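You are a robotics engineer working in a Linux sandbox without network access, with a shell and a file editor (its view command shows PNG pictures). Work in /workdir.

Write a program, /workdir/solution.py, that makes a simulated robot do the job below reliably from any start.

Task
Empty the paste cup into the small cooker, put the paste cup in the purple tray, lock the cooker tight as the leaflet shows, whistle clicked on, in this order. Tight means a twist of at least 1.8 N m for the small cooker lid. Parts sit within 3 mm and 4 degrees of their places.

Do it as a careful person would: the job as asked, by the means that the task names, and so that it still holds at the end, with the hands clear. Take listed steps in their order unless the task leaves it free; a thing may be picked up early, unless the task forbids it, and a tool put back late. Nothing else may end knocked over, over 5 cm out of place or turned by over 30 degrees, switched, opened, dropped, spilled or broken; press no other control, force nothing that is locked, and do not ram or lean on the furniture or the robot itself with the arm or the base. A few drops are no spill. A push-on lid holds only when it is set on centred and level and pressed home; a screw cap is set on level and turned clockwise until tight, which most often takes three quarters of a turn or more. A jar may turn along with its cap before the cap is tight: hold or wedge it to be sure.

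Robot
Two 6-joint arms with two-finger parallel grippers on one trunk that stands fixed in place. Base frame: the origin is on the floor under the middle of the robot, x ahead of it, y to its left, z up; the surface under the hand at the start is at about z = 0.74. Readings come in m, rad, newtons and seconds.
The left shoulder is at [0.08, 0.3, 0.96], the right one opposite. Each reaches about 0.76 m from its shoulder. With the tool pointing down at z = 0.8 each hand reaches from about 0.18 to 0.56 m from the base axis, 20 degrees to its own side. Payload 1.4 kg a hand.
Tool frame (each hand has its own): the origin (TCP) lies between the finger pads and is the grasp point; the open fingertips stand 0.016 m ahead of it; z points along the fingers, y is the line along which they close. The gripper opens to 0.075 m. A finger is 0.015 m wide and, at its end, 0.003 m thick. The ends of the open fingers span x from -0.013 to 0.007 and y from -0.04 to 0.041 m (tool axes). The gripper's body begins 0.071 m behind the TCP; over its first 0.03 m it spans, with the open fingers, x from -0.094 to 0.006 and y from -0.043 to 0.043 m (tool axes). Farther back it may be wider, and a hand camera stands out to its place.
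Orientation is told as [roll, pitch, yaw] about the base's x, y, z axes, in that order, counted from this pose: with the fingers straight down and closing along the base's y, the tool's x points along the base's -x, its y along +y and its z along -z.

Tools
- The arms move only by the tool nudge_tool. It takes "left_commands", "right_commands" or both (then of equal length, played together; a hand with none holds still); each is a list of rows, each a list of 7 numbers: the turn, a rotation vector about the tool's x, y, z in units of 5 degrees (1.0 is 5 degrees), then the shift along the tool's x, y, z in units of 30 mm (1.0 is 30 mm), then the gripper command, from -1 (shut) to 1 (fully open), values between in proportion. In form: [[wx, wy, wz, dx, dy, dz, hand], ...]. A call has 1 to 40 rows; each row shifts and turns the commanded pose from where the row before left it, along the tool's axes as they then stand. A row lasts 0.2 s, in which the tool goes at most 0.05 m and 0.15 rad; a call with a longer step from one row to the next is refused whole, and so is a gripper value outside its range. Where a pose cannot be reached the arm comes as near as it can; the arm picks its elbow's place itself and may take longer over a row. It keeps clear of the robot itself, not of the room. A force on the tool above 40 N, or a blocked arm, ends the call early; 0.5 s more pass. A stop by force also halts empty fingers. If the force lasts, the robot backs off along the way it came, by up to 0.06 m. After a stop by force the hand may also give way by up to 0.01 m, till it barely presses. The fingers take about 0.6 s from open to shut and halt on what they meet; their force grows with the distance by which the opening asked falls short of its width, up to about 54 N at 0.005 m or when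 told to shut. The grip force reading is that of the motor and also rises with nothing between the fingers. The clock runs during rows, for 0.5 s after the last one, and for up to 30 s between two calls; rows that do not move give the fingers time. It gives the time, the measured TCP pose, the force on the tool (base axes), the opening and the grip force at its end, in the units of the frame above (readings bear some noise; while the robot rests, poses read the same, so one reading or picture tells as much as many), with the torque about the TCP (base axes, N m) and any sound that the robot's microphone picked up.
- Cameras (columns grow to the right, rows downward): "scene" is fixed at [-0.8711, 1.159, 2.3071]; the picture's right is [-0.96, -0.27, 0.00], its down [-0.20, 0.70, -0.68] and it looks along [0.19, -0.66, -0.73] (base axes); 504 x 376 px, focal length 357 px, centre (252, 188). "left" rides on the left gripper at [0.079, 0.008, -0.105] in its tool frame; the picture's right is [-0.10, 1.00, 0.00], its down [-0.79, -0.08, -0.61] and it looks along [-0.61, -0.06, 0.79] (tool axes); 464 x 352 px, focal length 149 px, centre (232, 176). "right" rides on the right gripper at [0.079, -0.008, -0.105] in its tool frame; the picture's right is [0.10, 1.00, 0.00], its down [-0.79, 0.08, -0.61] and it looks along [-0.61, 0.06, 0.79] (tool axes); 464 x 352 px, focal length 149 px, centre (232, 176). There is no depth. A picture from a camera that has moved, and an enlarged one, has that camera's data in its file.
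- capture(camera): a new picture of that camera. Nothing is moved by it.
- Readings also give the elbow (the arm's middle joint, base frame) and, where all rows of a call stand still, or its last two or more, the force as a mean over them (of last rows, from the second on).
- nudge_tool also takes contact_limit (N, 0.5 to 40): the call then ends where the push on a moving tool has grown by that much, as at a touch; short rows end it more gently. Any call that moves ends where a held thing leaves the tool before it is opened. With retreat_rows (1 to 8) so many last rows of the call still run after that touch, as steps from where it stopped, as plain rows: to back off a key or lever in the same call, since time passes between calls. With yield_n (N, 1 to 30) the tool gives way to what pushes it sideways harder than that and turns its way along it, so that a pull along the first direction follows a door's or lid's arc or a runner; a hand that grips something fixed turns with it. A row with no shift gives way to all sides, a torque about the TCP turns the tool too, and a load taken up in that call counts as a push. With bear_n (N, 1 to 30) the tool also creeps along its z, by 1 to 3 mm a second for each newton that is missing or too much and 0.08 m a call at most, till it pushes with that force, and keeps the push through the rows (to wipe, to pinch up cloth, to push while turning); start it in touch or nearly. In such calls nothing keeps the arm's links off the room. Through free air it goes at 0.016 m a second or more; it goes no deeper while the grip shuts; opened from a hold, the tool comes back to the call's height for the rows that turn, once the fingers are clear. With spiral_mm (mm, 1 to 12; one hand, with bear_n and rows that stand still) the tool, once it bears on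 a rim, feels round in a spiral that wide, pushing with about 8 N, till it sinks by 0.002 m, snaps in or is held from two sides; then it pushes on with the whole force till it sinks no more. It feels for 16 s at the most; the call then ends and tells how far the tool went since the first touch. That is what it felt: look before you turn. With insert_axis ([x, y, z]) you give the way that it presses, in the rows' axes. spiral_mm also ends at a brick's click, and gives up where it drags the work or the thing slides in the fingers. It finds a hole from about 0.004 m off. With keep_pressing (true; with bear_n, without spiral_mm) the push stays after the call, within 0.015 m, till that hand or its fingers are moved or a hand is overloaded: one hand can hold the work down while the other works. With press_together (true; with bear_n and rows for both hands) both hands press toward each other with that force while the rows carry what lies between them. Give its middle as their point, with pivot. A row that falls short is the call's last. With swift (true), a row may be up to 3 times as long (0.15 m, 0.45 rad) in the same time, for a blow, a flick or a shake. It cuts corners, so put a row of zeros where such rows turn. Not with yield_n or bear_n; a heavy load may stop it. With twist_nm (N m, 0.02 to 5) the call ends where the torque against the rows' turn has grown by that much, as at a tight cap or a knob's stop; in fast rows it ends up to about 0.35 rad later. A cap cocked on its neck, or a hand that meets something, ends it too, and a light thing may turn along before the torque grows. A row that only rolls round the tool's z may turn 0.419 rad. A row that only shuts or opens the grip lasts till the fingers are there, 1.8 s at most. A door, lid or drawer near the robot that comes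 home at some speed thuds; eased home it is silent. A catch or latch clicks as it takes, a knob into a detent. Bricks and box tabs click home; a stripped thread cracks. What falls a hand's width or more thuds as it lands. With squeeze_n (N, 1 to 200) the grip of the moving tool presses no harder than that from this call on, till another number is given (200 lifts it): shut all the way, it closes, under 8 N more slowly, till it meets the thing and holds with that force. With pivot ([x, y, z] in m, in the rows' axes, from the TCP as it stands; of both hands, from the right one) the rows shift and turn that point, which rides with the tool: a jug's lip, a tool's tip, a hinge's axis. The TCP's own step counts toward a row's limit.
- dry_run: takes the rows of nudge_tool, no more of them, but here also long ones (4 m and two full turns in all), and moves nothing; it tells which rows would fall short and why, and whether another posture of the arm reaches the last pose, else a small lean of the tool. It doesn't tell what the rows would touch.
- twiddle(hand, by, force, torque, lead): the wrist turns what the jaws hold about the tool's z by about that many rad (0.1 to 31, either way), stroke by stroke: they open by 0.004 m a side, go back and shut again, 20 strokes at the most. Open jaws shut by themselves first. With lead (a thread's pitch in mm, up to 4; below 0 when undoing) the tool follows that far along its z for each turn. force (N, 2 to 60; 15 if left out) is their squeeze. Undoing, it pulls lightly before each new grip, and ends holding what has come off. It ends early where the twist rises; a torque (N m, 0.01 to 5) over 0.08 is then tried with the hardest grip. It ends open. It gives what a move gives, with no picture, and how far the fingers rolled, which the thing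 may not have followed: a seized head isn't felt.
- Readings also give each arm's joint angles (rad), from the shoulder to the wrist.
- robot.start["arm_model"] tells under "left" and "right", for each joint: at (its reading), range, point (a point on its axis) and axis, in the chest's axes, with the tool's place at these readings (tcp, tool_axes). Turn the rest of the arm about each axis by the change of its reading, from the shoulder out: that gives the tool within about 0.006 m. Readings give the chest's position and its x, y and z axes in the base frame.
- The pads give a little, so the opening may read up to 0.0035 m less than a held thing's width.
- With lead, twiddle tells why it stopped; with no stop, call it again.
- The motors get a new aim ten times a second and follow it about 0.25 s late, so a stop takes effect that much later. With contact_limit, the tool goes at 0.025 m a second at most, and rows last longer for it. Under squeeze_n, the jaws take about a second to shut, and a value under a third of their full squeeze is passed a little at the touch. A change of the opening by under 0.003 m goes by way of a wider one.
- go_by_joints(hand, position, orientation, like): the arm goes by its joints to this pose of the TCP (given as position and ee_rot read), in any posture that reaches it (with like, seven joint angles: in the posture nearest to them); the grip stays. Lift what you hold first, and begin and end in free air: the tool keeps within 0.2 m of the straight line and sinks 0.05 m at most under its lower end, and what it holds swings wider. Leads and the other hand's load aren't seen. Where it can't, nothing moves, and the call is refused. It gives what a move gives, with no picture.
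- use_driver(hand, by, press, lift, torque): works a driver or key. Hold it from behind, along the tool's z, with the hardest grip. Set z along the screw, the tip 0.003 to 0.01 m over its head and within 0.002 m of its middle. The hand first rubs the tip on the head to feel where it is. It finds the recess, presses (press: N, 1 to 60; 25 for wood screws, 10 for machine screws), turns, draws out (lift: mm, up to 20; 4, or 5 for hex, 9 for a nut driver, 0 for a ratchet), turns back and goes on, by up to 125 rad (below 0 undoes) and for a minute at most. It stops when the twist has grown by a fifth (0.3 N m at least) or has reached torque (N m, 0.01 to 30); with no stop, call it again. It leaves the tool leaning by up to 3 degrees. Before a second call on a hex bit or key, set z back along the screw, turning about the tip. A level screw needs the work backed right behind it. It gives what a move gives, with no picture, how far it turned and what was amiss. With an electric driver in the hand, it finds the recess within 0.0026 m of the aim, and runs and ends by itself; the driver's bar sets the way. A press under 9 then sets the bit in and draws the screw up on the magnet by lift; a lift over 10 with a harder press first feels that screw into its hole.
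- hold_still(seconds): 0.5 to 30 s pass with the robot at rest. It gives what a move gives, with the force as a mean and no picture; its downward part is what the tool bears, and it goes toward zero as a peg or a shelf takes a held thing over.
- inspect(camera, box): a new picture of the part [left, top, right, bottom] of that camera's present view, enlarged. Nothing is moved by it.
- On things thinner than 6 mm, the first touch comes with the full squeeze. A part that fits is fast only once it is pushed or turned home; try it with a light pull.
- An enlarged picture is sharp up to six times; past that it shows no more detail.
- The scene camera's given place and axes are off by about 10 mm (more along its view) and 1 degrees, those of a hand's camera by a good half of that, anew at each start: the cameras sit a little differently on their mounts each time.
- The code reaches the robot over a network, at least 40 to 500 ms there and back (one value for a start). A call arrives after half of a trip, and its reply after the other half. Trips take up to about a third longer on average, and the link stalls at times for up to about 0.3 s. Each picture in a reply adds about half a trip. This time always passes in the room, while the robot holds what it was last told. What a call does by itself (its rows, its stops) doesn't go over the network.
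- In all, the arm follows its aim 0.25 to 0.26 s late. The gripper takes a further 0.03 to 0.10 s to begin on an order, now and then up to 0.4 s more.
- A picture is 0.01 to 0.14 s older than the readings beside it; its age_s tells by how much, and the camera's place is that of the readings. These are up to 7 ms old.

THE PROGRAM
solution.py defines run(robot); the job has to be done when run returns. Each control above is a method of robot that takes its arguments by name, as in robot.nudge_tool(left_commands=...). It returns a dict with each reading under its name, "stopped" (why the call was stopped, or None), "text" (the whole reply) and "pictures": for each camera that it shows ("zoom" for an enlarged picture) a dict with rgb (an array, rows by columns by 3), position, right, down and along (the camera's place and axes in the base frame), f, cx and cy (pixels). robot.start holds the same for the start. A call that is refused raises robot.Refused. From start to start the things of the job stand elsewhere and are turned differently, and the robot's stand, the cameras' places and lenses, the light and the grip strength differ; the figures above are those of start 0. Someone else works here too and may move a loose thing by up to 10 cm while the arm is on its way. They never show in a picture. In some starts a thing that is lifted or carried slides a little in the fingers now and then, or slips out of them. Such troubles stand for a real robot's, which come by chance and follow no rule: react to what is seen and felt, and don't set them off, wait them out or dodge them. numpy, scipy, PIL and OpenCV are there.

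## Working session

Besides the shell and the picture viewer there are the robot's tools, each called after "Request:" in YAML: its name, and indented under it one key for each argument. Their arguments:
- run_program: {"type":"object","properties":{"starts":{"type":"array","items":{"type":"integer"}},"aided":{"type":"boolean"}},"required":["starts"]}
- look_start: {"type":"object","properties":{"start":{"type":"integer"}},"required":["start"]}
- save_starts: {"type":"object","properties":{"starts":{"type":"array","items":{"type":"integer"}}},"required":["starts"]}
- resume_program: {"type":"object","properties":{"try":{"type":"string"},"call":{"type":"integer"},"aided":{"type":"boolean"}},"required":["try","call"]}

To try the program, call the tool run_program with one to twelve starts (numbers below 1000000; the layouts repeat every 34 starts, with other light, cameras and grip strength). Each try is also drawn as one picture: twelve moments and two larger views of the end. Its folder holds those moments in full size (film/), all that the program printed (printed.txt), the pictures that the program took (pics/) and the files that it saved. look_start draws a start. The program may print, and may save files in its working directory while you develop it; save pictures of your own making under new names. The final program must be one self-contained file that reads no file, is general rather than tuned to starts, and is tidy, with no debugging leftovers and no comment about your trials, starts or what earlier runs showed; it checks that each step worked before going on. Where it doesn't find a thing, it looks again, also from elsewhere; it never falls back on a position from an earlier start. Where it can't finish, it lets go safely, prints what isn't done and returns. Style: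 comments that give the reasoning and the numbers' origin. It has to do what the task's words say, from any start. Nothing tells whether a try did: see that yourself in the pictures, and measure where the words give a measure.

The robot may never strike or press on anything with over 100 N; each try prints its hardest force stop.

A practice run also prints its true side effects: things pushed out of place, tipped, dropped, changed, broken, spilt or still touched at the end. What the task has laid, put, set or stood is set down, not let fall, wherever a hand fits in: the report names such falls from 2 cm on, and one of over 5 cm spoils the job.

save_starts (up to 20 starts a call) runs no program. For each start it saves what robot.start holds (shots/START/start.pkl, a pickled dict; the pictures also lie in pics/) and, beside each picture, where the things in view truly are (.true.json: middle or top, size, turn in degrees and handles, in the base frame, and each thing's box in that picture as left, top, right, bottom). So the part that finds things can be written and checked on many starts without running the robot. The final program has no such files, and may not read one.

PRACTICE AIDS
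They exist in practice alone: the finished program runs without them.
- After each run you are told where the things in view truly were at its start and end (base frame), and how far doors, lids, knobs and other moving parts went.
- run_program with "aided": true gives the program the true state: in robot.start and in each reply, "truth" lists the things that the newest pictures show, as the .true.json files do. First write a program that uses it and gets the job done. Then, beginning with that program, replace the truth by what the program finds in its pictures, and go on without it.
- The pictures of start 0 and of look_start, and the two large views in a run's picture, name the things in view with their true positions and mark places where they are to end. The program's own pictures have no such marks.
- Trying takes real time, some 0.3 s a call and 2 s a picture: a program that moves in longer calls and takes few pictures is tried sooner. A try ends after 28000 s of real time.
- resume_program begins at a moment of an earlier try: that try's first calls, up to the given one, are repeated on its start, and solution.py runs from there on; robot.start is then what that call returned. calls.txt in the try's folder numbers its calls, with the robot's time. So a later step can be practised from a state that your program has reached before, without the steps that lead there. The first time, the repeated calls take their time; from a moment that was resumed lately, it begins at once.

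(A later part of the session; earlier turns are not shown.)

```bash
cd /workdir && cat src/60_hands.py
```

```text
# ------------------------------------------------------------ looking, handling

# Places of the left hand (x, y, z, tilt) from which its camera looks over the table; the right one's are mirrored.
LOOKOUTS = [(0.33, 0.3, 1.08, 20), (0.35, 0.1, 1.05, 18), (0.44, 0.42, 1.0, 12), (0.42, 0.2, 1.02, 12),
            (0.5, 0.15, 0.99, 32), (0.5, 0.45, 0.99, 32), (0.28, 0.45, 1.04, 5), (0.28, 0.1, 1.04, 5)]
HOVER = 0.012  # a thing is lined up this far above its first touch; the hand's height scatters by up to 6 mm
BEYOND = 0.004  # and it is lowered this much too far, so that it surely touches


def lookout(arm, x, y, z, tilt):
    return arm.solve(hand(x, y * arm.side, z, 0, tilt * DEG))


def gauge(tool, ahead, aside, up):
    """Turns a miss into multiples of what is allowed (mm): level along the hand, along its jaws, and upward."""
    jaws = tool[:3, 1]
    return np.array([np.cross(jaws, [0, 0, 1]) / ahead, jaws / aside, [0, 0, 1 / up]]) * 1000


class Hands:
    """Looks, grasps and set-downs, each checked before the next begins."""

    def __init__(self, robot):
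        self.motors = Motors(robot)
        self.world = World(self.motors)
        self.plan = Planner(self.world)
        self.arms = self.motors.arms

    def travel(self, arm, *postures):
        """Go to the first of some postures to which the way is direct, or failing that, to which there is any."""
        for detours, q in [(False, q) for q in postures] + [(True, q) for q in postures[:2]]:
            if abs(q - arm.q).max() < 1.5 * DEG:
                return
            path = self.plan.route(arm, q, detours)
            if path is not None:
                return self.motors.follow({arm: path}, 0.65 if self.world.held(arm) else 1.0)
        raise Trouble("no free way was found")

    def straight(self, arm, tool, pace=0.3):
        self.motors.follow({arm: self.plan.line(arm, tool)}, pace)

    def rise(self, arm, height, pace=0.3):
        """Lift the hand straight up, as far toward a height as the arm can."""
        tools = shift(z=np.linspace(height, 0, 9)) @ arm.tool()
        self.straight(arm, tools[np.argmax(arm.slack(arm.solve(tools)) > min(DEG, arm.slack(arm.q) - 1e-6))], pace)

    def park(self, arm):
        self.travel(arm, self.plan.aside(arm))

    def make_way(self, arm, *postures):
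        """Park the other arm if it is near this one's way through some postures."""
        other = self.plan.other(arm)
        way = np.vstack([np.linspace(a, b, 6)[1:] for a, b in zip((arm.q, *postures), postures)])
        if gap_between(self.plan.bulk(arm, way), self.plan.bulk(other, other.q)).min() < 0.06:
            self.park(other)

    def settle(self, arm, point, goal, allowed):
        """Bring a point of the tool to a place; `allowed` is a gauge for the miss.

        Friction leaves each joint about 0.25 degrees off. The wrist has the shortest lever, so it does
        the fine work, and the shoulder moves only for what the wrist cannot do.
        """
        for _ in range(4):
            miss = allowed @ (goal - place(arm.tool(), point[None])[0])
            if abs(miss).max() < 1:
                return
            slopes = allowed @ arm.jacobian(arm.q, point)
            for joints in ([3, 4], [1, 3, 4]):
                change = np.zeros(6)
                change[joints] = np.linalg.lstsq(slopes[:, joints], miss, rcond=None)[0]
                if abs(miss - slopes @ change).max() < 0.8:
                    break
            self.motors.adjust(arm, np.clip(change, -2 * DEG, 2 * DEG) * (abs(change) > 0.1 * DEG))

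    def see(self, arm, *things):
        """Measure things in one enlarged picture; gives those that were found."""
        picture = self.world.shoot(arm, self.world.frame(arm, things))
        return [thing for thing in things if self.world.find(picture, thing)]

    def scan(self, arm):
        """Measure all the loose things that a camera shows; gives those that were found."""
        world, picture = self.world, self.world.shoot(arm)
        if world.leaflet.pose is None:
            world.detect(picture, world.leaflet)
        return [thing for thing in world.things
                if thing.edges and not thing.hidden and not thing.holder() and world.find(picture, thing)]

    def search(self, things):
        """Look over the table from one place after another until all the things have been seen."""
        wanted = {thing for thing in things if not thing.holder()}
        for spot, arm in itertools.product(LOOKOUTS, self.arms[::-1]):
            if wanted and not self.world.held(arm):
                try:
                    self.make_way(arm, lookout(arm, *spot))
                    self.travel(arm, lookout(arm, *spot))
                except Trouble:
                    continue
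                wanted -= set(self.scan(arm))
        if wanted:
            raise Trouble("not found: " + ", ".join(sorted(thing.name for thing in wanted)))

    def look_at(self, thing):
        """Look down on a thing with the nearest empty hand, and give that arm."""
        free = [arm for arm in self.arms if not self.world.held(arm)]
        arm = min(free, key=lambda arm: length(arm.base - origin(thing.world())))
        views = self.plan.viewpoints(arm, place(thing.world(), thing.skin), 0.2 + 0.6 * thing.size, 15 * DEG)
        self.make_way(arm, arm.q, *views[:1])
        self.travel(arm, *views)
        if thing not in self.scan(arm):
            raise Trouble("the %s is not where it was" % thing.name)
        return arm

    def gripped(self, arm, thing):
        """The jaws show a thing's width to within the give of the pads, a sixth of it or 2.5 mm."""
        width = self.plan.holds[thing].width
        return abs(arm.width - width) < max(0.0025, width / 6)

    def check_grip(self, arm, thing):
        if not self.gripped(arm, thing):
            raise Trouble("the %s is not in the hand" % thing.name)

    def unmoved(self, thing, before):
        step = difference(before, thing.world())
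        return length(step[3:]) < 0.02 and abs(step[2]) < 10 * DEG * thing.turns + np.pi * (not thing.turns)

    def grasp_pose(self, thing, tool):
        """A grasp in the base frame, raised if the fingertips would dig into the table or clamp the pot's rim."""
        pose = thing.world() @ tool
        floor = origin(self.world.pot.world())[2] + POT_TOP + 0.001 if thing.parent is self.world.pot else self.world.floor(pose)
        tips = place(pose, np.array([[0.0056, 0, 0.016], [-0.0044, 0, 0.016]]))
        return shift(z=max(0, floor - tips[:, 2].min())) @ pose

    def pick(self, arm, thing, tool):
        """Grasp a thing with the tool at a pose in its frame, and lift it. Does nothing if it has been moved."""
        world, hold, before = self.world, self.plan.holds[thing], thing.world()
        high = arm.solve(shift(z=np.array([0.11, 0.09, 0.075, RISE[-1]])) @ before @ tool)
        high = high[np.argmax(np.r_[arm.slack(high[:-1]) > SLACK, True])]
        self.make_way(arm, high, arm.solve(before @ tool))
        arm.opening = hold.opening
        self.travel(arm, high)
        # From high up the thing shows whole; the second look, close by, leaves little way to err on.
        for height in (thing.skin[:, 2].max() - tool[2, 3] + 0.03, 0):
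            if thing not in (self.scan(arm) if height else self.see(arm, thing)):
                raise Trouble("the %s is not where it was" % thing.name)
            if not self.unmoved(thing, before):
                return self.rise(arm, 0.04 * (not height))
            self.straight(arm, shift(z=height) @ self.grasp_pose(thing, tool))
        pose = self.grasp_pose(thing, tool)
        self.settle(arm, np.zeros(3), origin(pose), gauge(pose, *hold.allowed))
        self.motors.jaws(arm, 0.0)
        self.check_grip(arm, thing)
        # Shutting centres the thing between the pads; otherwise it stays as it stood.
        grip = invert(arm.tool()) @ thing.world()
        grip = shift(y=-(grip @ tool)[1, 3]) @ grip
        world.put(thing, arm.tool() @ grip, slip(1.8, 1, firm=0.6), arm)
        self.bear(thing)
        world.loosen((arm, "joints"), 0.2 * abs(arm.sag(arm.q)))  # the links bend a little too, which no motor reads
        self.rise(arm, RISE[-1], 0.25)
        self.check_grip(arm, thing)

    def watch(self, arm, points, postures):
        """Go to the first of some postures, and post the other hand to see some points meanwhile. Gives that arm."""
        self.make_way(arm, *postures)
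        self.travel(arm, postures[0])
        other = self.plan.other(arm)
        views = self.plan.viewpoints(other, points, 0.27, 42 * DEG, np.vstack(self.plan.bulk(arm, postures)))
        if views:
            self.travel(other, *views)
        return other

    def aim(self, arm, thing, goal):
        """The best of a goal's poses for a thing as it is now held, relative to the goal's support."""
        yaws = turn(2, self.plan.holds[thing].yaws)
        score, tools = self.plan.access(arm, thing, goal, (yaws @ invert(thing.pose))[None])
        if not np.isfinite(score).any():
            return None
        best = score[:, 0].argmax()
        return goal.poses[best] @ tools[best, 0] @ thing.pose

    def carry(self, thing, make_goal):
        """Carry a held thing high over its goal and make sure that this is still there. Gives goal, seat and watcher."""
        arm = thing.holder()
        if thing is not self.world.lid:
            self.see(arm, thing)
        for _ in range(3):
            goal = make_goal()
            seat = self.aim(arm, thing, goal)
            if seat is None:
                raise Trouble("the %s cannot be brought to its place as it is held" % thing.name)
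            before = goal.frame() @ seat
            points = place(before, thing.skin)
            if goal.support:
                points = np.vstack([points, place(goal.frame(), goal.support.skin)])
            postures = arm.solve(shift(z=np.array([RISE[-1] - 0.01, 0])) @ before @ invert(thing.pose))
            watcher = self.watch(arm, points, postures)
            if goal.support not in [None, *self.scan(watcher)] and goal.support not in self.scan(arm):
                raise Trouble("the %s is not where it was" % goal.support.name)
            after = goal.frame() @ seat
            free = goal.entry is not None or self.plan.room_at(thing, after[None]) > 0.005
            if free and length(origin(after - before)) < 0.02:
                return goal, seat, watcher
        raise Trouble("the place for the %s keeps changing" % thing.name)

    def lower(self, thing, goal, seat, watcher):
        """Line a held thing up over its seat by sight, and lower it until it touches."""
        arm, exact, before = thing.holder(), goal.entry is not None, goal.frame() @ seat
        eyes = [watcher] if thing is self.world.lid else [watcher, arm]  # a hand sees its lid at too flat an angle
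        for looks in range(5 if exact else 1):
            self.check_grip(arm, thing)
            if looks:
                seen = {each for eye in eyes for each in self.see(eye, goal.support, thing)}
                if len(seen) < 2 or length(origin(goal.frame() @ seat - before)) > 0.02:
                    raise Trouble("the %s could not be lined up" % thing.name)
            else:
                self.see(eyes[-1], thing)
            # The thing hovers on the arc along which the shoulder will lower it.
            point = origin(thing.pose)
            q = arm.solve(shift(z=goal.entry or 0.0) @ goal.frame() @ seat @ invert(thing.pose))
            arc = arm.jacobian(q, point)[:, 1]
            hover = arm.tool(q + SHOULDER * HOVER / arc[2])
            # It may miss that arc by 0.8 mm, a step of the sticky wrist, and be 7 mm off along it.
            allowed = np.array([[1, 0, -arc[0] / arc[2]], [0, 1, -arc[1] / arc[2]], [0, 0, 0.12]]) / 0.0008
            miss = abs(allowed @ origin(hover @ thing.pose - thing.world())).max()
            askew = length(difference(arm.tool(), hover)[:3]) > 2 * DEG
            if looks and miss < 1.15 + 0.15 * looks and not askew:
                break
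            if miss > 6 or askew or not looks:
                self.straight(arm, hover, 0.25)
            if exact:
                self.settle(arm, point, origin(hover @ thing.pose), allowed)
        self.motors.sink(arm, point, origin(thing.world() - goal.frame() @ seat)[2] + BEYOND)

    def bear(self, thing):
        """Take up a held thing's weight with the next move."""
        thing.holder().load = np.r_[thing.weight, place(thing.pose, thing.centre)[0]]

    def press(self, thing, force):
        """Hand a held thing's weight over to its seat and press it down with some force more."""
        self.motors.lean(thing.holder(), np.r_[-force, origin(thing.pose)])

    def release(self, thing, support):
        """Let go of a thing that stands, and draw the hand away upward."""
        world, arm, pose = self.world, thing.holder(), thing.world()
        arm.load = np.zeros(4)
        self.motors.jaws(arm, self.plan.holds[thing].opening)
        if support in (None, world.tray):
            world.put(thing, upright(*origin(pose)[:2], world.floor(pose), heading(pose)), spread(0.3, 3, 4, 0.5))
        else:
            world.put(thing, pose, spread(2, 2, 2, 2), support)
        self.rise(arm, 0.08, 0.4)

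    def set_down(self, thing, make_goal):
        """Set a held thing down on the table or in the tray."""
        self.lower(thing, *self.carry(thing, make_goal))
        self.press(thing, 0.3)
        self.release(thing, None)

    def free_hands(self, keep=None):
        for thing in self.world.things:
            if thing.holder() and thing is not keep:
                self.set_down(thing, lambda: self.plan.free_places(thing))

    def fetch(self, thing, make_goal):
        """Get a thing into a hand that can bring it to a goal, setting it down for a new grasp if need be."""
        self.free_hands(keep=thing)
        for _ in range(5):
            if thing.holder():
                if self.aim(thing.holder(), thing, make_goal()) is not None:
                    return
                stopover = self.plan.stopover(thing, make_goal())
                self.set_down(thing, lambda: stopover)
                self.look_at(thing)
            score, arm, tool = self.plan.transfer(thing, make_goal())
            if not np.isfinite(score):
                score, arm, tool = self.plan.transfer(thing, self.plan.stopover(thing, make_goal()))
            if not np.isfinite(score):
                raise Trouble("no grasp leads on with the %s" % thing.name)
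            self.pick(arm, thing, tool)
        raise Trouble("the %s could not be fetched" % thing.name)

    def recover(self, needed):
        """After a trouble: note what is still held, draw both hands back, and look for the things needed next."""
        for arm in self.arms:
            thing = self.world.held(arm)
            if thing and self.gripped(arm, thing):
                self.bear(thing)
            else:
                if thing:  # there is no telling where it fell
                    thing.pose = thing.parent = thing = None
                arm.load = np.zeros(4)
                if arm.opening == 0 and arm.width > 0.002:
                    self.motors.jaws(arm, min(arm.width + 0.02, OPEN))
            if self.plan.clearance(arm, arm.q, arm.width, thing, thing and thing.pose) < TRANSIT:
                self.rise(arm, 0.06)
        for arm in sorted(self.arms, key=lambda arm: self.world.held(arm) is not None):
            self.park(arm)
        self.search(needed)
```

```bash
cd /workdir && cat src/70_job.py; cat dev/h_trace.py; cat tools/log.sh; ls; ls -d */029* 2>/dev/null
```

```text
# ----------------------------------------------------------------------- job

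class Job(Hands):
    """The steps in the order of the task and of the leaflet. Each may be called again after a trouble."""

    def survey(self):
        world = self.world
        things = [thing for thing in world.things if thing.edges]
        if world.tray.pose is None:
            for arm in self.arms:
                any(world.calibrate(arm) for _ in range(2))
            self.motors.follow({arm: np.linspace(arm.q, lookout(arm, *LOOKOUTS[0]), 20) for arm in self.arms})
        self.search(things)
        feet = np.vstack([place(thing.world(), thing.skin[(thing.skin[:, 2] == 0) & (
            (length(thing.skin) < 0.1) | (thing is world.tray))]) for thing in things])[:, :2]
        world.area = feet.min(0) + 0.02, feet.max(0) - 0.02

    def aim_cup(self):
        """Hold the cup over the pot, tipped by 30 degrees, well short of running. Gives the poses for the whole pour."""
        cup, pot = self.world.cup, self.world.pot
        arm = cup.holder()
        self.see(arm, cup)
        score, poses = self.plan.pour(arm, cup.pose)
        if not np.isfinite(score):
            self.free_hands()
            raise Trouble("the cup cannot be tipped over the pot as it is held")
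        before, path = pot.world(), arm.solve(pot.world() @ poses @ invert(cup.pose))
        watcher = self.watch(arm, place(before, pot.skin), path[[0, 3, 7, -1]])
        self.motors.follow({arm: path[:4]}, 0.5)
        self.see(arm, cup)
        if not self.gripped(arm, cup) or pot not in self.scan(watcher) or not self.unmoved(pot, before):
            self.motors.follow({arm: path[3::-1]}, 0.5)
            self.check_grip(arm, cup)
            raise Trouble("the pot is not where it was")
        return poses

    def empty_cup(self):
        cup, pot = self.world.cup, self.world.pot
        for _ in range(3):
            if not cup.holder():
                score, arm, tool = self.plan.transfer(cup, self.plan.tray_places(), pour=True)
                if not np.isfinite(score):
                    raise Trouble("no grasp of the cup allows pouring")
                self.pick(arm, cup, tool)
        if not cup.holder():
            raise Trouble("the cup keeps moving")
        arm, poses = cup.holder(), self.aim_cup()
        path = arm.solve(pot.world() @ poses @ invert(cup.pose))
        self.motors.follow({arm: path[4:]}, 0.28)
        # The paste is thick: it gets time, and a light shake for what clings.
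        self.motors.send({arm: [arm.command]}, rest=20)
        self.motors.follow({arm: path[[-2, -1, -2, -1]]}, 0.8)
        self.motors.send({arm: [arm.command]}, rest=15)
        cup.weight = arm.load[0] = 0.6
        cup.spots = [(STEEL, points, weight) for _, points, weight in cup.spots]
        self.motors.follow({arm: path[::-1]}, 0.6)

    def stow_cup(self):
        world, cup = self.world, self.world.cup
        self.fetch(cup, self.plan.tray_places)
        self.set_down(cup, self.plan.tray_places)
        arm = self.look_at(cup)
        if world.floor(cup.world()) == TABLE:
            raise Trouble("the cup is not in the tray")
        # From above, paste colours the whole inside of the cup; a drop on the lip hardly counts.
        inside = [(YELLOW, np.vstack([ring(radius, 0.072, 12) for radius in (0.007, 0.014, 0.02)]), 1)]
        if world.shoot(arm, world.frame(arm, [cup])).spot_score(invert(arm.camera()) @ cup.world(), inside) > 0.15:
            raise Trouble("there is still paste in the cup", redo=self.empty_cup)

    def seated(self, thing, support, height, play):
        """Whether a thing sits level, within its play of a support's axis, and at most 4 mm too high."""
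        pose = invert(support.world()) @ thing.world()
        return length(origin(pose)[:2]) < play and abs(pose[2, 3] - height) < 0.004 and lean(pose) < 3 * DEG

    def seat_gasket(self):
        gasket, pot = self.world.gasket, self.world.pot
        # The outer finger comes to rest on the rim, with the gasket just at the top of its recess.
        goal = Goal(pot, shift(z=POT_TOP)[None], entry=0.0)
        gasket.hidden = False
        self.fetch(gasket, lambda: goal)
        arm, (_, seat, watcher) = gasket.holder(), self.carry(gasket, lambda: goal)
        self.lower(gasket, goal, seat, watcher)
        if not self.seated(gasket, pot, POT_TOP + 0.002, 0.0025):
            raise Trouble("the gasket has strayed on the way down")
        self.release(gasket, pot)
        pot.spots[0] = (GLOSS, *pot.spots[0][1:])  # the rim now looks black as well as grey
        seen = self.see(watcher, gasket, pot) + self.see(arm, gasket, pot)
        if gasket not in seen or not self.seated(gasket, pot, GASKET_SEAT, 0.003):
            raise Trouble("the gasket does not lie in its seat")

    def set_lid(self):
        gasket, lid, pot = self.world.gasket, self.world.lid, self.world.pot
        goal = Goal(pot, upright(0, 0, LID_SEAT, LOCK_TURN)[None], entry=0.008)
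        gasket.hidden = False
        self.fetch(lid, lambda: goal)
        arm, (_, seat, watcher) = lid.holder(), self.carry(lid, lambda: goal)
        if not self.seated(gasket, pot, GASKET_SEAT, 0.004):
            raise Trouble("the gasket has left its seat", redo=self.seat_gasket)
        gasket.hidden = True
        self.lower(lid, goal, seat, watcher)
        self.press(lid, 1.0)
        # A lid that has missed rests on the rim, 9 mm higher.
        if lid not in self.see(watcher, lid, pot) or not self.seated(lid, pot, LID_SEAT, 0.005):
            raise Trouble("the lid has not dropped into its seat")
        # The first 10 degrees take little twist and bring the lugs under the rim.
        arc = pot.world() @ turn(2, np.linspace(0, -10, 11) * DEG) @ invert(pot.world())
        self.motors.follow({arm: arm.solve(arc @ arm.tool())}, 0.15, touch=True)
        self.release(lid, pot)
        self.see(watcher, lid, pot)

    def lock_angle(self):
        return heading(invert(self.world.pot.world()) @ self.world.lid.world())

    def squeeze(self, roles, poses):
        """Push the handles together, a little harder each time. Gives the angle left and the twist that was felt."""
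        pot, radius, twist = self.world.pot.world(), roles[0][2], 0.0
        # Friction in the joints takes up to half of what is commanded.
        for force in np.arange(0.4, 2.2 * TWIST, 0.3) / radius:
            tips = {way: place(invert(pot) @ arm.tool(), PUSH_POINT[None])[0] for arm, way, *_ in roles}
            apart = np.diff([np.arctan2(tips[way][1] + way * 0.014, tips[way][0]) for way in (1, -1)])[0]
            if apart < -7 * DEG or any(abs(tips[way][2] - PUSH_HEIGHT[way]) > 0.012 for way in tips):
                return 0.0, 0.0  # a hand has slipped off
            if twist > TWIST and force * radius > 1.3 * TWIST:
                break
            # Each hand is aimed where it is now, but at its proper height and radius; what the command
            # leads by is the force. The pot's side is aimed at its first place, so that nothing drifts.
            across, commands = (pot @ turn(2, apart / 2))[:3, 1], {}
            for (arm, way, *_), tool in zip(roles, poses(0, apart).values()):
                q = arm.solve(tool)
                commands[arm] = [arm.aim(q, arm.deflection(q, way * force * across, PUSH_POINT))]
            self.motors.send(commands, rest=3, stray=25 * DEG)
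            # Friction makes the hand that holds read low, so the smaller reading is a lower bound.
            twist = min(abs(arm.wrench[2] + np.cross(origin(arm.tool() - pot), arm.wrench[3:])[2]) for arm in self.arms)
        return apart, twist

    def tighten(self):
        """One hand's shut fingers stop the pot's handle while the other's push the lid's handle onto it."""
        world, plan, lid, pot = self.world, self.plan, self.world.lid, self.world.pot
        if not self.seated(lid, pot, LID_SEAT, 0.005):
            raise Trouble("the lid is not in its seat", redo=self.set_lid)
        roles = plan.pushers(pot.world())
        if roles is None:
            raise Trouble("the handles are out of reach")

        def poses(pot_angle, lid_angle):
            return {arm: plan.push_poses(pot.world(), way, pot_angle if way > 0 else lid_angle, *pose)
                    for arm, way, *pose in roles}

        for arm, *_ in roles:
            q = arm.solve(shift(z=0.05) @ poses(-8 * DEG, self.lock_angle() + 8 * DEG)[arm])
            if arm is roles[0][0]:
                self.make_way(arm, q)
            arm.opening = 0.0
            self.travel(arm, q)
        beside = poses(-5 * DEG, self.lock_angle() + 5 * DEG)
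        self.motors.follow({arm: plan.line(arm, tool) for arm, tool in beside.items()}, 0.3)
        for arm, tool in beside.items():
            if length(origin(arm.tool() - tool)) > 0.015:
                raise Trouble("something is in the way beside the handles")
            self.settle(arm, PUSH_POINT, place(tool, PUSH_POINT[None])[0], gauge(tool, 6, 4, 2))
        touching = poses(0, self.lock_angle())
        self.motors.follow({arm: plan.line(arm, tool) for arm, tool in touching.items()}, 0.15, touch=True)
        apart, twist = self.squeeze(roles, poses)
        self.motors.send({arm: np.linspace(arm.command, arm.aim(arm.solve(tool)), 8)
                          for arm, tool in poses(-6 * DEG, apart + 6 * DEG).items()})
        for arm in self.arms:
            self.rise(arm, 0.07, 0.4)
        world.loosen(pot, spread(0, 3, 3, 0))
        world.put(lid, pot.world() @ upright(0, 0, LID_SEAT, apart), spread(0.5, 3, 1, 1), pot)
        self.look_at(lid)
        if twist < 1.8 or self.lock_angle() > 6 * DEG:
            raise Trouble("the lid is not tight")

    def click_whistle(self):
        whistle, lid = self.world.whistle, self.world.lid
        # At first it is only lowered half way onto the pin, so that it presses little if it misses.
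        goal = Goal(lid, shift(z=PIN_TOP - 0.005)[None], entry=0.005)
        self.fetch(whistle, lambda: goal)
        _, seat, watcher = self.carry(whistle, lambda: goal)
        self.motors.heard = ""
        # Only its size tells how far it is from the hand's camera, so a miss is sought along that line.
        ahead = unit(np.cross((seat @ invert(whistle.pose))[:3, 1], [0, 0, 1]))
        for offset in (0, 0.003, -0.003, 0.006, -0.006):
            self.lower(whistle, goal, shift(*offset * ahead) @ seat, watcher)
            for force in (1, 3, 5, 8):
                if "snap" not in self.motors.heard and origin(whistle.world() - lid.world())[2] < PIN_TOP - 0.003:
                    self.press(whistle, force)
            if "snap" in self.motors.heard:
                break
            self.bear(whistle)
            self.rise(whistle.holder(), 0.012)
        else:
            raise Trouble("the whistle has not clicked on")
        self.release(whistle, lid)
        self.see(watcher, whistle, lid)

    def withdraw(self):
        self.free_hands()
        for arm in self.arms:
            self.park(arm)

    def work(self, steps):
        """Carry out steps of (method, things needed, words) in order. Gives the words for those not done."""
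        methods, index, fresh = [step[0] for step in steps], 0, True
        troubles = dict.fromkeys(methods, 0)
        while index < len(steps) and max(troubles.values()) < 6:
            method, needed, _ = steps[index]
            try:
                if not fresh:
                    self.recover(needed)
                method()
                index, fresh = index + 1, True
            except Trouble as trouble:
                print("Trouble: %s." % trouble)
                troubles[method] += 1
                index, fresh = methods.index(trouble.redo or method), False
        return [words for _, _, words in steps[index:]]


def run(robot):
    job = Job(robot)
    tray, pot, lid, cup, gasket, whistle, _ = job.world.things
    undone = job.work([
        (job.survey, [], "find the things"),
        (job.empty_cup, [cup, pot], "empty the paste cup into the cooker"),
        (job.stow_cup, [cup, tray], "put the cup in the tray"),
        (job.seat_gasket, [gasket, pot], "lay the gasket in the rim"),
        (job.set_lid, [lid, pot], "set the lid on"),
        (job.tighten, [lid], "turn the lid tight"),
        (job.click_whistle, [whistle, lid], "click the whistle on")])
    undone += job.work([(job.withdraw, [], "clear the hands")])
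    print("Not done: %s." % "; ".join(undone) if undone else "All steps are done.")
# ---- dev: trace
import traceback, json as _json
NAMES={'tray':'purple tray','lid':'small cooker lid','pot':'small cooker','cup':'paste cup','gasket':'gasket','whistle':'red-topped whistle','leaflet':'leaflet'}
def true_pose(truth,name):
    o=truth.get(NAMES.get(name))
    if o is None or name=='leaflet': return None
    a=o['yaw']*DEG; off={'pot':0.054,'lid':0.0625}.get(name,0); x,y=o['centre'][0]-off*np.cos(a),o['centre'][1]-off*np.sin(a)
    return upright(x,y,o['foot_top_z'][0],a if name in('pot','lid','tray') else 0)
def fm(v,k=1e3,n=1): return '('+','.join(('%.'+str(n)+'f')%(x*k) for x in np.ravel(v))+')'
def nm(a): return a.name if hasattr(a,'name') else ('goal:'+nm(a.support) if isinstance(a,Goal) else ('%.3g'%a if isinstance(a,float) else (a if isinstance(a,str) else '')))
R=None; J=None; DEPTH=[0]; PICS=True
def stamp(): return '%3d %5.1f '%(R.n,R.last['time_s'])+' '*DEPTH[0]
def traced(cls,name,after=None,pre=True):
    f=getattr(cls,name)
    def g(self,*a,**k):
        if pre: say(stamp()+name,*[nm(x) for x in a])
        DEPTH[0]+=1
        try: r=f(self,*a,**k)
        except Trouble as t:
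            if not getattr(t,'said',0): t.said=1; say(stamp()+'TROUBLE',t)
            raise
        finally: DEPTH[0]-=1
        if after:
            o=after(self,r,*a,**k)
            if o: say(stamp()+o)
        return r
    setattr(cls,name,g)
def dots(im,px,col,s,r=1.0):
    for u,v in px:
        if abs(u)<3000 and abs(v)<3000: cv2.circle(im,(int(round((u*s-.5)*16)),int(round((v*s-.5)*16))),int(r*16),col,-1,cv2.LINE_AA,4)
def a_find(W,ok,pic,t):
    if not PICS: return ('+' if ok else 'MISS')+' %s %s'%(pic.arm.name[0],t.name)+('' if t.pose is None else ' s%.2f'%W.visible(pic,t,t.world())[1]) if not ok and t.pose is not None and W.visible(pic,t,t.world())[1]>.1 else None
    e=R.log[-1]
    if 'im' not in e.keys():
        im=cv2.resize(e['cam']['rgb'],None,fx=2,fy=2,interpolation=cv2.INTER_CUBIC); m=cv2.resize(pic.free,None,fx=2,fy=2,interpolation=cv2.INTER_NEAREST)
        im[cv2.morphologyEx(m,cv2.MORPH_GRADIENT,np.ones((2,2)))>0]=(0,255,255); 
        for x in R.log: x.pop('im',None)
        e['im']=im
    share=0
    if t.pose is not None:
        rows,share=W.visible(pic,t,t.world())
        if len(rows): dots(e['im'],pic.project(invert(pic.arm.camera())@t.world(),rows[:,:3])[0],(0,255,0) if ok else (255,0,0),2)
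    cv2.imwrite('v%03d.jpg'%e['n'],e['im'][...,::-1],[1,88])
    if not ok and share<.3 and e['box'] is None: return
    T=true_pose(R.truth,t.name) if NAMES[t.name] in R.fresh else None; o=''
    if t.pose is not None:
        P=t.world(); o=' at'+fm(origin(P),1,4)+('y%.1f'%(heading(P)/DEG) if t.turns else '')+' l%.1f'%(lean(P)/DEG)
        if T is not None: o+=' err'+fm(origin(P)-origin(T))+('y%.1f'%(((heading(P)-heading(T))/DEG+90)%180-90) if t.turns else '')
    n=getattr(W,'note',None); W.note=None
    return '%s %s %s s%.1f%s %s'%('+' if ok else 'MISS',pic.arm.name[0],t.name,share,o,'' if n is None else ' '.join('%.2f/%.2f'%x for x in n[0])+' !%d'%n[1])
def a_settle(H,r,arm,point,goal,allowed): return 'settled '+fm(allowed@(place(arm.tool(),point[None])[0]-goal),1)
def a_straight(H,r,arm,tool,*a,**k): return 'straight %s to%s miss%s rot%s'%(arm.name[0],fm(origin(tool),1,3),fm(origin(arm.tool())-origin(tool)),fm(difference(tool,arm.tool())[:3],1/DEG))
def a_travel(H,r,arm,*qs): return 'travel %s %s t%d miss%s'%(arm.name[0],fm(origin(arm.tool()),1,3),np.arccos(-arm.tool()[2,2])/DEG,fm(min((arm.q-q for q in qs),key=length),1/DEG))
def rel(arm):
    W=J.world; t=W.held(arm)
    if t is None: return ''
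    b=W.lid if t is W.whistle else W.pot; P=t.world(); d=origin(P)-origin(b.world())
    return ' %s rel%s l%.1f'%(t.name,fm(d),lean(P)/DEG)+(' y%.1f'%(heading(invert(b.world())@P)/DEG) if t.turns else '') if length(d[:2])<.03 else ' z%.4f'%P[2,3]
traced(World,'find',a_find,False); traced(Hands,'settle',a_settle,False); traced(Hands,'straight',a_straight,False); traced(Hands,'travel',a_travel,False)
traced(Motors,'adjust',lambda M,r,arm,c:'adjust'+fm(c,1/DEG,2)+rel(arm),False)
traced(Motors,'jaws',lambda M,r,arm,o:'jaws %s %.0f -> %.1f'%(arm.name[0],o*1e3,arm.width*1e3)+rel(arm),False)
traced(Motors,'lean',lambda M,r,arm,l:'lean %.1f%s F%s %s'%(l[0],rel(arm),fm(arm.wrench[3:],1),M.heard),False)
traced(Motors,'sink',lambda M,r,arm,p,d:'sink %.1f%s F%s lead%s %s'%(d*1e3,rel(arm),fm(arm.wrench[3:],1),fm(arm.lead(),1/DEG),M.heard),False)
def a_send(M,r,commands,rest=1,stray=0):
    if stray>.3:
        P=J.world.pot.world(); return 'push '+' '.join('%s tip%s tw%.2f F%s'%(a.name[0],fm(place(invert(P)@a.tool(),PUSH_POINT[None]),1e3,0),a.wrench[2]+np.cross(origin(a.tool())-origin(P),a.wrench[3:])[2],fm(a.wrench[3:],1,0)) for a in M.arms)
traced(Motors,'send',a_send,False)
def a_seated(H,r,t,s,h,play):
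    P=invert(s.world())@t.world(); return 'SEATED %s %s %s up %.1f tilt %.1f yaw %.1f'%(r,t.name,fm(origin(P)[:2]),(P[2,3]-h)*1e3,lean(P)/DEG,heading(P)/DEG)
traced(Job,'seated',a_seated,False)
for n in 'search look_at pick carry lower release set_down recover'.split(): traced(Hands,n)
for n in 'survey empty_cup stow_cup seat_gasket set_lid tighten click_whistle'.split(): traced(Job,n)
_init=Job.__init__
def _job(self,robot):
    global J; J=self; _init(self,robot)
Job.__init__=_job
#CUT
# state is saved at each step's start; RESUME = (run dir, call) goes on from there
RESUME=None
ARM=('q','foot','play','reading','offset','mount','command','lag','bias','load','opening','width','travel','wrench')
def dump(step):
    W=J.world; pickle.dump(dict(step=step,start=R.start0,arms=[{k:getattr(a,k) for k in ARM} for a in J.arms],cov=W.cov,area=W.area,truth=R.truth,
        things=[(t.pose,getattr(t.parent,'name',None),t.hidden,t.weight,t.spots) for t in W.things]),open('state%03d.pkl'%R.n,'wb'))
_work=Job.work
def work(self,steps):
    global RESUME
    if RESUME:
        S=RESUME; RESUME=None; W=self.world; W.cov,W.area=S['cov'],S['area']; by={x.name:x for x in (*W.things,*self.arms)}
        for a,d in zip(self.arms,S['arms']): a.__dict__.update(d)
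        for t,(t.pose,p,t.hidden,t.weight,t.spots) in zip(W.things,S['things']): t.parent=by.get(p)
        steps=steps[[s[0].__name__ for s in steps].index(S['step']):]
    return _work(self,steps)
Job.work=work
def saving(name):
    f=getattr(Job,name)
    def g(self): dump(name); return f(self)
    g.__name__=name; setattr(Job,name,g)
for n in 'survey empty_cup stow_cup seat_gasket set_lid tighten click_whistle'.split(): saving(n)
_run=run
def run(robot):
    global R,RESUME; R=Rec(robot); t0=_time.time(); R.start0=robot.start
    if RESUME:
        R.n=RESUME[1]; RESUME=pickle.load(open('/workdir/runs/%s/state%03d.pkl'%RESUME,'rb')); R.start=R.start0=RESUME['start']; R.truth=RESUME['truth']; R.last=R.start
    try: _run(R)
    except BaseException: say(traceback.format_exc()); raise
    finally:
        for x in R.log: x.pop('im',None)
        R.save(); say('real %.0f s, %d calls, %d pictures'%(_time.time()-t0,R.n,len(R.log)),{k:round(v) for k,v in R.t.items()},'cpu %.0f'%_time.process_time())
#!/bin/bash
# log.sh DIR [from [to]]: the trace without routine sightings of other things
d=$(ls -d /workdir/runs/*_start$1 | tail -1); [ -d "/workdir/runs/$1" ] && d=/workdir/runs/$1
awk -v a=${2:-0} -v b=${3:-9999} '{n=$1+0; if ($1 ~ /^[0-9]+$/) cur=n} cur>=a && cur<=b' $d/say.txt | grep -v -E "travel . \(0.(29|30).,-?0.4[78].,1.0|\+ . tray|search $" | sed -E 's/ +/ /g' | cut -c1-170
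dev
old
pics
runs
shots
solution.py
src
start0
tmp
tools
runs/029_start0
runs/029_start1
runs/029_start14
runs/029_start22
runs/029_start3
runs/029_start5
runs/029_start6
runs/029_start9
```

```bash
cd /workdir && for s in 0 1 3 5 6 9 14; do echo "== $s"; grep -n -E "TROUBLE|^ *[0-9]+ +[0-9.]+ (survey|empty_cup|stow_cup|seat_gasket|set_lid|tighten|click_whistle)" runs/029_start$s/say.txt | sed -E 's/^[0-9]+: *//; s/ +/ /g' | cut -c1-110 | tr '\n' '|' | cut -c1-1500; echo; done
```

```text
== 0
0 0.0 survey|4 3.5 empty_cup|24 74.9 stow_cup|39 113.7 seat_gasket|67 167.1 TROUBLE the gasket has strayed on the way down|72 181.2 seat_gasket|93 213.4 set_lid|125 269.1 tighten|143 304.4 TROUBLE the lid is not tight|147 316.9 tighten|169 366.4 click_whistle|185 397.9 TROUBLE the whistle could not be lined up|190 414.3 click_whistle|249 502.4 TROUBLE the whistle could not be lined up|254 518.1 click_whistle|259 528.3 TROUBLE the lid is not where it was|263 541.4 click_whistle|312 615.4 TROUBLE the whistle has not clicked on|317 629.4 click_whistle|384 717.0 TROUBLE the whistle has not clicked on|389 730.9 click_whistle|437 802.2 TROUBLE the whistle has not clicked on|438 802.2 TROUBLE the whistle cannot be brought to its place as it is held|442 815.2 TROUBLE the whistle cannot be brought to its place as it is held|443 815.2 TROUBLE the whistle cannot be brought to its place as it is held|444 815.2 TROUBLE the whistle cannot be brought to its place as it is held|445 815.2 TROUBLE the whistle cannot be brought to its place as it is held|446 815.2 TROUBLE the whistle cannot be brought to its place as it is held|

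== 1
0 0.0 survey|9 19.1 empty_cup|29 91.7 stow_cup|63 177.9 seat_gasket|74 207.7 TROUBLE the arm was stopped: stopped in row 10 (left hand): the held thing left the tool; the command|79 218.2 seat_gasket|106 270.5 TROUBLE the gasket does not lie in its seat|110 284.5 seat_gasket|120 306.0 TROUBLE the gasket is not in the hand|126 320.5 seat_gasket|158 374.8 set_lid|176 419.8 TROUBLE the lid is not where it was|182 437.8 set_lid|203 489.5 tighten|217 522.7 TROUBLE the lid is not where it was|221 535.6 tighten|221 535.6 TROUBLE the lid is not in its seat|224 542.2 set_lid|261 607.6 tighten|261 607.6 TROUBLE the lid is not in its seat|265 620.0 set_lid|289 668.8 tighten|289 668.8 TROUBLE the lid is not in its seat|293 681.0 set_lid|322 735.8 tighten|322 735.8 TROUBLE the lid is not in its seat|326 747.9 set_lid|340 777.2 TROUBLE the lid could not be lined up|345 793.8 set_lid|355 815.6 TROUBLE the lid could not be lined up|360 832.3 set_lid|379 870.8 tighten|401 916.8 click_whistle|461 1017.0 TROUBLE the whistle has not clicked on|466 1033.3 click_whistle|

== 3
0 0.0 survey|5 3.3 empty_cup|25 79.9 stow_cup|60 174.7 seat_gasket|85 224.9 TROUBLE the gasket does not lie in its seat|89 237.3 seat_gasket|108 269.3 TROUBLE the gasket has strayed on the way down|113 283.1 seat_gasket|125 303.1 TROUBLE the gasket has strayed on the way down|130 317.0 seat_gasket|143 336.9 TROUBLE the gasket has strayed on the way down|148 350.6 seat_gasket|158 368.4 TROUBLE the gasket has strayed on the way down|163 382.4 seat_gasket|175 401.9 TROUBLE the gasket has strayed on the way down|177 407.6 TROUBLE the arm was stopped: stopped in row 7 (right hand): the held thing left the tool; the comman|

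== 5
0 0.0 survey|5 3.2 empty_cup|24 74.0 stow_cup|39 109.2 seat_gasket|71 164.1 set_lid|99 212.8 tighten|120 254.7 click_whistle|128 269.8 TROUBLE the whistle cannot be brought to its place as it is held|132 281.7 click_whistle|226 432.6 TROUBLE the whistle has not clicked on|231 446.0 click_whistle|295 534.8 TROUBLE the whistle has not clicked on|300 548.2 click_whistle|357 630.8 TROUBLE the whistle has not clicked on|362 644.2 click_whistle|364 649.3 TROUBLE the arm was stopped: stopped in row 13 (right hand): the held thing left the tool; the comma|372 663.8 click_whistle|374 668.9 TROUBLE the whistle is not where it was|

== 6
0 0.0 survey|9 16.3 empty_cup|29 82.5 stow_cup|42 110.3 seat_gasket|81 174.3 set_lid|125 271.7 tighten|143 309.9 TROUBLE the lid is not tight|146 317.0 tighten|159 345.5 TROUBLE the arm was stopped: stopped in row 4 (right hand): the arm was blocked (hand on something o|165 363.1 tighten|187 411.1 click_whistle|240 484.5 TROUBLE the arm was stopped: stopped in row 2 (left hand): the force on the tool passed its limit at|275 548.8 TROUBLE not found: whistle|309 611.0 TROUBLE not found: whistle|343 673.8 TROUBLE not found: whistle|377 735.7 TROUBLE not found: whistle|411 798.2 TROUBLE not found: whistle|

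== 9
0 0.0 survey|5 3.2 empty_cup|24 74.3 stow_cup|39 110.1 seat_gasket|87 207.9 set_lid|110 251.0 tighten|131 287.5 TROUBLE the lid is not tight|135 299.4 tighten|157 346.8 click_whistle|260 514.9 TROUBLE the whistle has not clicked on|265 528.4 click_whistle|318 600.2 TROUBLE the whistle has not clicked on|323 613.6 click_whistle|

== 14
0 0.0 survey|5 3.3 empty_cup|24 70.8 stow_cup|37 96.2 seat_gasket|67 146.0 set_lid|103 234.2 TROUBLE the lid could not be lined up|108 251.3 set_lid|114 267.6 TROUBLE the lid could not be lined up|119 284.8 set_lid|132 309.7 TROUBLE the lid has not dropped into its seat|137 326.0 set_lid|147 348.3 TROUBLE the lid has not dropped into its seat|152 365.5 set_lid|158 381.3 TROUBLE the lid could not be lined up|163 398.0 set_lid|169 413.6 TROUBLE the lid could not be lined up|
```

```bash
cd /workdir && tools/log.sh 029_start14 67 135 2>/dev/null
```

```text
 67 146.0 + l gasket s0.6 at(0.4400,0.0475,0.8445) l0.7 err(1.0,1.5,-0.5) 0.56/0.86 !2
 67 146.0 + l pot s0.4 at(0.4413,0.0488,0.7396)y-18.3 l0.1 err(0.6,3.1,-0.4)y-0.3 0.88/1.19 1.00/0.53 !7
 67 146.0 SEATED True gasket (-0.4,-2.4) up 0.7 tilt 0.6 yaw -29.0
 67 146.0 set_lid
 67 146.0 pick right lid 
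 68 155.6 travel r (0.516,-0.347,0.880) t19 miss(-0.4,0.1,-0.1,-0.3,0.2,0.1)
 69 155.6 + r lid s0.7 at(0.5472,-0.4459,0.7398)y107.7 l0.1 err(4.9,1.9,-0.2)y0.7 0.95/0.77 0.69/0.75 !3
 70 158.6 straight r to(0.515,-0.346,0.820) miss(-0.3,-1.5,0.2) rot(-0.2,-0.2,0.4)
 71 158.6 + r lid s0.6 at(0.5477,-0.4460,0.7397)y107.6 l0.1 err(5.4,1.8,-0.3)y0.6 0.86/0.72 0.77/0.71 !0
 72 161.3 straight r to(0.516,-0.346,0.771) miss(0.4,-0.3,1.9) rot(-0.1,0.0,-0.0)
 72 161.3 settled (0.1,0.1,1.0)
 73 162.7 jaws r 0 -> 38.5
 74 165.3 straight r to(0.516,-0.346,0.833) miss(-2.4,0.3,-7.2) rot(0.6,0.2,-0.2)
 74 165.3 set_down lid 
 74 165.3 carry lid 
 75 174.9 travel r (0.471,-0.531,0.825) t20 miss(-0.1,-0.5,0.4,0.3,0.6,0.2)
 76 178.4 travel l (0.374,-0.276,0.964) t54 miss(-0.2,-1.1,1.5,-0.2,0.2,-0.3)
 77 178.4 lower lid goal: left
 78 178.4 MISS l lid s0.8 at(0.5244,-0.4406,0.7934)y-120.4 l0.8 err(4.2,3.9,5.4)y0.6 0.38/0.83 0.24/0.28 !1
 79 181.8 straight r to(0.477,-0.536,0.785) miss(3.1,1.0,2.0) rot(0.4,-0.5,-0.1)
 80 183.8 sink 19.0 z0.7427 F(-1.8,0.7,0.0) lead(-0.0,2.2,0.0,0.0,-0.0,0.1) 
 81 185.4 lean -0.3 z0.7407 F(-0.6,1.6,2.4) 
 81 185.4 release lid 
 82 186.8 jaws r 70 -> 69.4 z0.7391
 83 189.2 straight r to(0.475,-0.532,0.851) miss(-0.4,0.7,-2.7) rot(-0.5,0.0,0.1)
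 83 189.2 look_at lid
 84 192.9 travel r (0.500,-0.481,0.984) t14 miss(-0.1,0.5,-0.6,0.4,-0.3,-0.2)
 85 192.9 + r lid s0.9 at(0.5291,-0.4426,0.7400)y-120.3 l0.0 err(6.9,2.3,0.0)y-0.3 0.99/0.93 0.94/0.84 !0
 85 192.9 pick right lid 
 87 203.8 travel r (0.473,-0.533,0.881) t41 miss(-0.1,0.2,0.1,0.5,0.0,-0.2)
 88 203.8 + r lid s0.4 at(0.5287,-0.4422,0.7400)y-120.2 l0.1 err(6.4,2.6,0.0)y-0.2 1.00/1.00 0.95/1.09 !3
 89 206.8 straight r to(0.476,-0.533,0.820) miss(2.0,-1.3,2.7) rot(-0.4,0.1,0.4)
 90 206.8 + r lid s0.5 at(0.5284,-0.4419,0.7400)y-120.1 l0.1 err(6.2,3.0,0.0)y-0.1 0.93/0.95 1.00/0.53 !2
 91 209.4 straight r to(0.476,-0.533,0.773) miss(0.5,-0.4,2.1) rot(-0.5,0.2,0.4)
 92 210.4 adjust(0.00,0.00,0.00,0.00,0.60,0.00)
 93 211.4 adjust(0.00,-0.36,0.00,-0.16,-0.20,0.00)
 94 212.4 adjust(0.00,0.00,0.00,-0.26,-1.06,0.00)
 94 212.4 settled (0.4,-0.2,-0.5)
 95 213.8 jaws r 0 -> 37.7
 96 216.4 straight r to(0.475,-0.534,0.832) miss(0.6,-0.3,-4.8) rot(0.0,-0.0,-0.1)
 96 216.4 carry lid 
 97 224.5 travel r (0.538,0.082,0.918) t40 miss(0.2,0.7,-1.6,2.1,0.3,0.1)
 98 229.1 travel l (0.390,0.159,1.003) t45 miss(0.4,0.4,-0.4,0.2,-0.9,0.0)
 99 229.1 + l pot s0.3 at(0.4407,0.0489,0.7396)y-18.2 l0.1 err(0.0,3.3,-0.4)y-0.2 0.79/0.82 !2
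 99 229.1 + l gasket s0.4 at(0.4409,0.0481,0.8452) l0.5 err(1.9,2.1,0.2) 0.96/0.70 !8
 99 229.1 SEATED True gasket (0.1,-1.2) up 0.6 tilt 0.5 yaw -29.0
 99 229.1 lower lid goal:pot left
100 229.1 MISS l lid s0.7 at(0.4380,0.0496,0.8898)y18.8 l1.0 err(-1.5,4.9,7.8)y0.8 0.28/0.51 0.83/0.19 !1
101 233.2 straight r to(0.543,0.084,0.892) miss(-0.2,-1.7,-8.3) rot(0.5,0.8,-0.1)
102 234.2 adjust(0.00,-0.80,0.00,-0.00,0.29,0.00) lid rel(2.0,1.3,115.8) l1.1 y36.3
102 234.2 settled (0.6,-0.3,-0.3)
103 234.2 MISS l pot s0.2 at(0.4410,0.0492,0.7396)y-18.2 l0.1 err(0.3,3.5,-0.4)y-0.2 
103 234.2 MISS l lid s0.7 at(0.4430,0.0505,0.8554)y18.2 l1.1 err(-0.5,5.8,2.4)y0.2 0.47/0.77 0.14/0.19 !1
103 234.2 TROUBLE the lid could not be lined up
103 234.2 recover 
104 237.9 straight r to(0.544,0.083,0.949) miss(0.4,0.6,2.8) rot(-0.5,-0.3,0.1)
106 249.1 travel r (0.400,-0.588,1.014) t42 miss(0.0,-0.7,0.4,-0.2,-0.4,-0.1)
107 251.3 travel l (0.330,0.297,1.083) t20 miss(-0.2,-0.6,0.1,-0.3,-0.8,-0.2)
108 251.3 + l pot s0.7 at(0.4407,0.0496,0.7396)y-18.5 l0.1 err(0.0,4.0,-0.4)y-0.5 0.91/0.83 1.00/0.69 !4
108 251.3 + l cup s0.9 at(0.4705,0.4617,0.7441) l0.4 err(0.5,1.7,0.1) 0.97/0.57 !2
108 251.3 + l whistle s0.9 at(0.5905,0.4325,0.7442) l0.1 err(-0.5,1.5,0.2) 0.75/0.25 !1
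108 251.3 set_lid
108 251.3 carry lid 
109 259.9 travel r (0.542,0.084,0.921) t41 miss(-0.0,0.1,-0.3,0.2,0.2,0.3)
110 263.8 travel l (0.386,0.160,1.002) t44 miss(-0.1,-0.5,0.6,-0.0,0.2,-0.4)
111 263.8 + l pot s0.3 at(0.4406,0.0500,0.7396)y-18.3 l0.1 err(-0.1,4.3,-0.4)y-0.3 0.73/0.80 !2
111 263.8 + l gasket s0.4 at(0.4403,0.0493,0.8452) l0.5 err(1.3,3.3,0.2) 0.87/0.75 !1
111 263.8 SEATED True gasket (-0.0,-0.9) up 0.6 tilt 0.5 yaw -29.0
111 263.8 lower lid goal:pot left
112 263.8 MISS l lid s0.7 at(0.4405,0.0513,0.8884)y17.9 l0.4 err(-2.1,6.6,3.4)y-0.1 0.39/0.66 0.94/0.20 !1
113 267.6 straight r to(0.543,0.085,0.892) miss(0.3,-0.3,-3.9) rot(0.2,0.5,-0.3)
113 267.6 settled (0.8,-0.2,-0.4)
114 267.6 + l pot s0.2 at(0.4402,0.0505,0.7396)y-17.5 l0.1 err(-0.4,4.8,-0.4)y0.5 0.45/0.44 !17
114 267.6 MISS l lid s0.7 at(0.4428,0.0513,0.8547)y18.3 l0.7 err(-0.8,6.6,3.7)y0.3 0.50/0.76 0.35/0.24 !2
114 267.6 TROUBLE the lid could not be lined up
114 267.6 recover 
115 271.3 straight r to(0.543,0.084,0.948) miss(0.9,-1.9,1.0) rot(0.1,-0.2,-0.3)
117 282.6 travel r (0.402,-0.588,1.016) t42 miss(0.1,-0.5,0.0,-0.2,-0.0,0.0)
118 284.8 travel l (0.331,0.300,1.081) t21 miss(-0.0,-0.9,0.8,-1.1,-0.0,0.1)
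119 284.8 + l pot s0.7 at(0.4403,0.0503,0.7396)y-18.5 l0.1 err(-0.3,4.6,-0.4)y-0.5 0.96/0.85 0.98/0.73 !8
119 284.8 + l cup s0.9 at(0.4708,0.4621,0.7441) l0.4 err(0.8,2.1,0.1) 0.92/0.57 !1
119 284.8 + l whistle s0.9 at(0.5904,0.4326,0.7442) l0.1 err(-0.6,1.6,0.2) 0.93/0.40 !1
119 284.8 set_lid
119 284.8 carry lid 
120 293.2 travel r (0.539,0.083,0.921) t41 miss(0.1,-0.8,1.2,-0.6,0.0,0.2)
121 297.0 travel l (0.387,0.162,1.002) t44 miss(0.4,0.0,-0.0,0.4,-0.1,-0.0)
122 297.0 + l pot s0.3 at(0.4403,0.0502,0.7396)y-18.4 l0.1 err(-0.4,4.5,-0.4)y-0.4 0.80/0.77 !2
122 297.0 + l gasket s0.4 at(0.4402,0.0495,0.8452) l0.5 err(1.2,3.5,0.2) 0.87/0.70 !2
122 297.0 SEATED True gasket (0.0,-0.7) up 0.6 tilt 0.5 yaw -29.0
122 297.0 lower lid goal:pot left
123 297.0 + l lid s0.7 at(0.4391,0.0507,0.8866)y16.8 l2.1 err(-1.5,6.0,1.6)y-1.2 0.42/0.67 0.92/0.19 !1
124 300.7 straight r to(0.542,0.085,0.892) miss(0.7,1.9,-1.0) rot(-0.1,0.1,-0.1)
125 301.7 adjust(0.00,0.00,0.00,0.47,-0.31,0.00) lid rel(0.4,-1.5,114.3) l0.4 y36.5
126 302.7 adjust(0.00,0.00,0.00,-0.67,0.67,0.00) lid rel(0.8,1.2,115.1) l1.1 y36.9
126 302.7 settled (-0.8,-0.2,-0.4)
127 302.7 + l pot s0.2 at(0.4405,0.0503,0.7396)y-18.7 l0.1 err(-0.2,4.6,-0.4)y-0.7 0.61/0.51 !6
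127 302.7 + l lid s0.7 at(0.4408,0.0517,0.8540)y18.5 l1.2 err(-1.4,8.0,5.0)y-1.5 0.46/0.77 0.14/0.24 !1
128 304.9 adjust(0.00,0.00,0.00,-0.16,-0.34,0.00) lid rel(0.7,1.2,114.5) l1.2 y37.1
128 304.9 settled (-0.9,-0.2,-0.5)
129 304.9 + l pot s0.2 at(0.4405,0.0504,0.7396)y-18.7 l0.1 err(-0.1,4.8,-0.4)y-0.7 0.68/0.55 !2
129 304.9 + l lid s0.7 at(0.4414,0.0516,0.8540)y18.3 l1.2 err(-0.5,6.9,5.0)y-0.7 0.85/0.71 0.20/0.15 !1
130 308.1 sink 20.4 lid rel(-0.3,0.1,103.5) l0.5 y36.9 F(-1.3,-0.7,0.5) lead(0.0,3.1,-0.3,0.6,0.0,-0.1) 
131 309.7 lean -1.0 lid rel(-0.3,1.4,95.5) l0.8 y36.6 F(-0.4,0.4,2.1) 
132 309.7 MISS l lid s0.7 at(0.4402,0.0519,0.8352)y17.9 l0.8 err(-1.7,7.2,7.2)y-1.1 0.62/0.80 0.09/0.21 !2
132 309.7 MISS l pot s0.2 at(0.4405,0.0505,0.7396)y-18.7 l0.1 err(-0.1,4.8,-0.4)y-0.7 
132 309.7 TROUBLE the lid has not dropped into its seat
132 309.7 recover 
133 312.8 straight r to(0.542,0.084,0.926) miss(0.5,-0.6,-0.7) rot(0.1,0.2,-0.1)
135 323.7 travel r (0.481,-0.589,1.013) t42 miss(-0.0,-0.2,0.3,-0.4,-0.3,0.1)
```

```bash
cd /workdir && cat tools/mont.py; cd runs/029_start14 && python3 ../../tools/mont.py ../../tmp/m.png 2 0.8 v078.jpg v100.jpg v103.jpg v132.jpg
```

```text
import sys
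from PIL import Image, ImageDraw
def mont(files,out,cols=3,scale=1.0,labels=None):
    ims=[Image.open(f).convert('RGB') if isinstance(f,str) else Image.fromarray(f) for f in files]
    w=int(max(i.width for i in ims)*scale);h=int(max(i.height for i in ims)*scale)
    rows=(len(ims)+cols-1)//cols
    M=Image.new('RGB',(w*cols,h*rows))
    for k,i in enumerate(ims):
        i=i.resize((int(i.width*scale),int(i.height*scale)),Image.LANCZOS)
        lab=labels[k] if labels else (files[k][-28:] if isinstance(files[k],str) else str(k))
        ImageDraw.Draw(i).text((2,2),lab,fill=(255,255,0))
        M.paste(i,((k%cols)*w,(k//cols)*h))
    M.save(out)
if __name__=='__main__':
    mont(sys.argv[4:],sys.argv[1],int(sys.argv[2]),float(sys.argv[3]))
```

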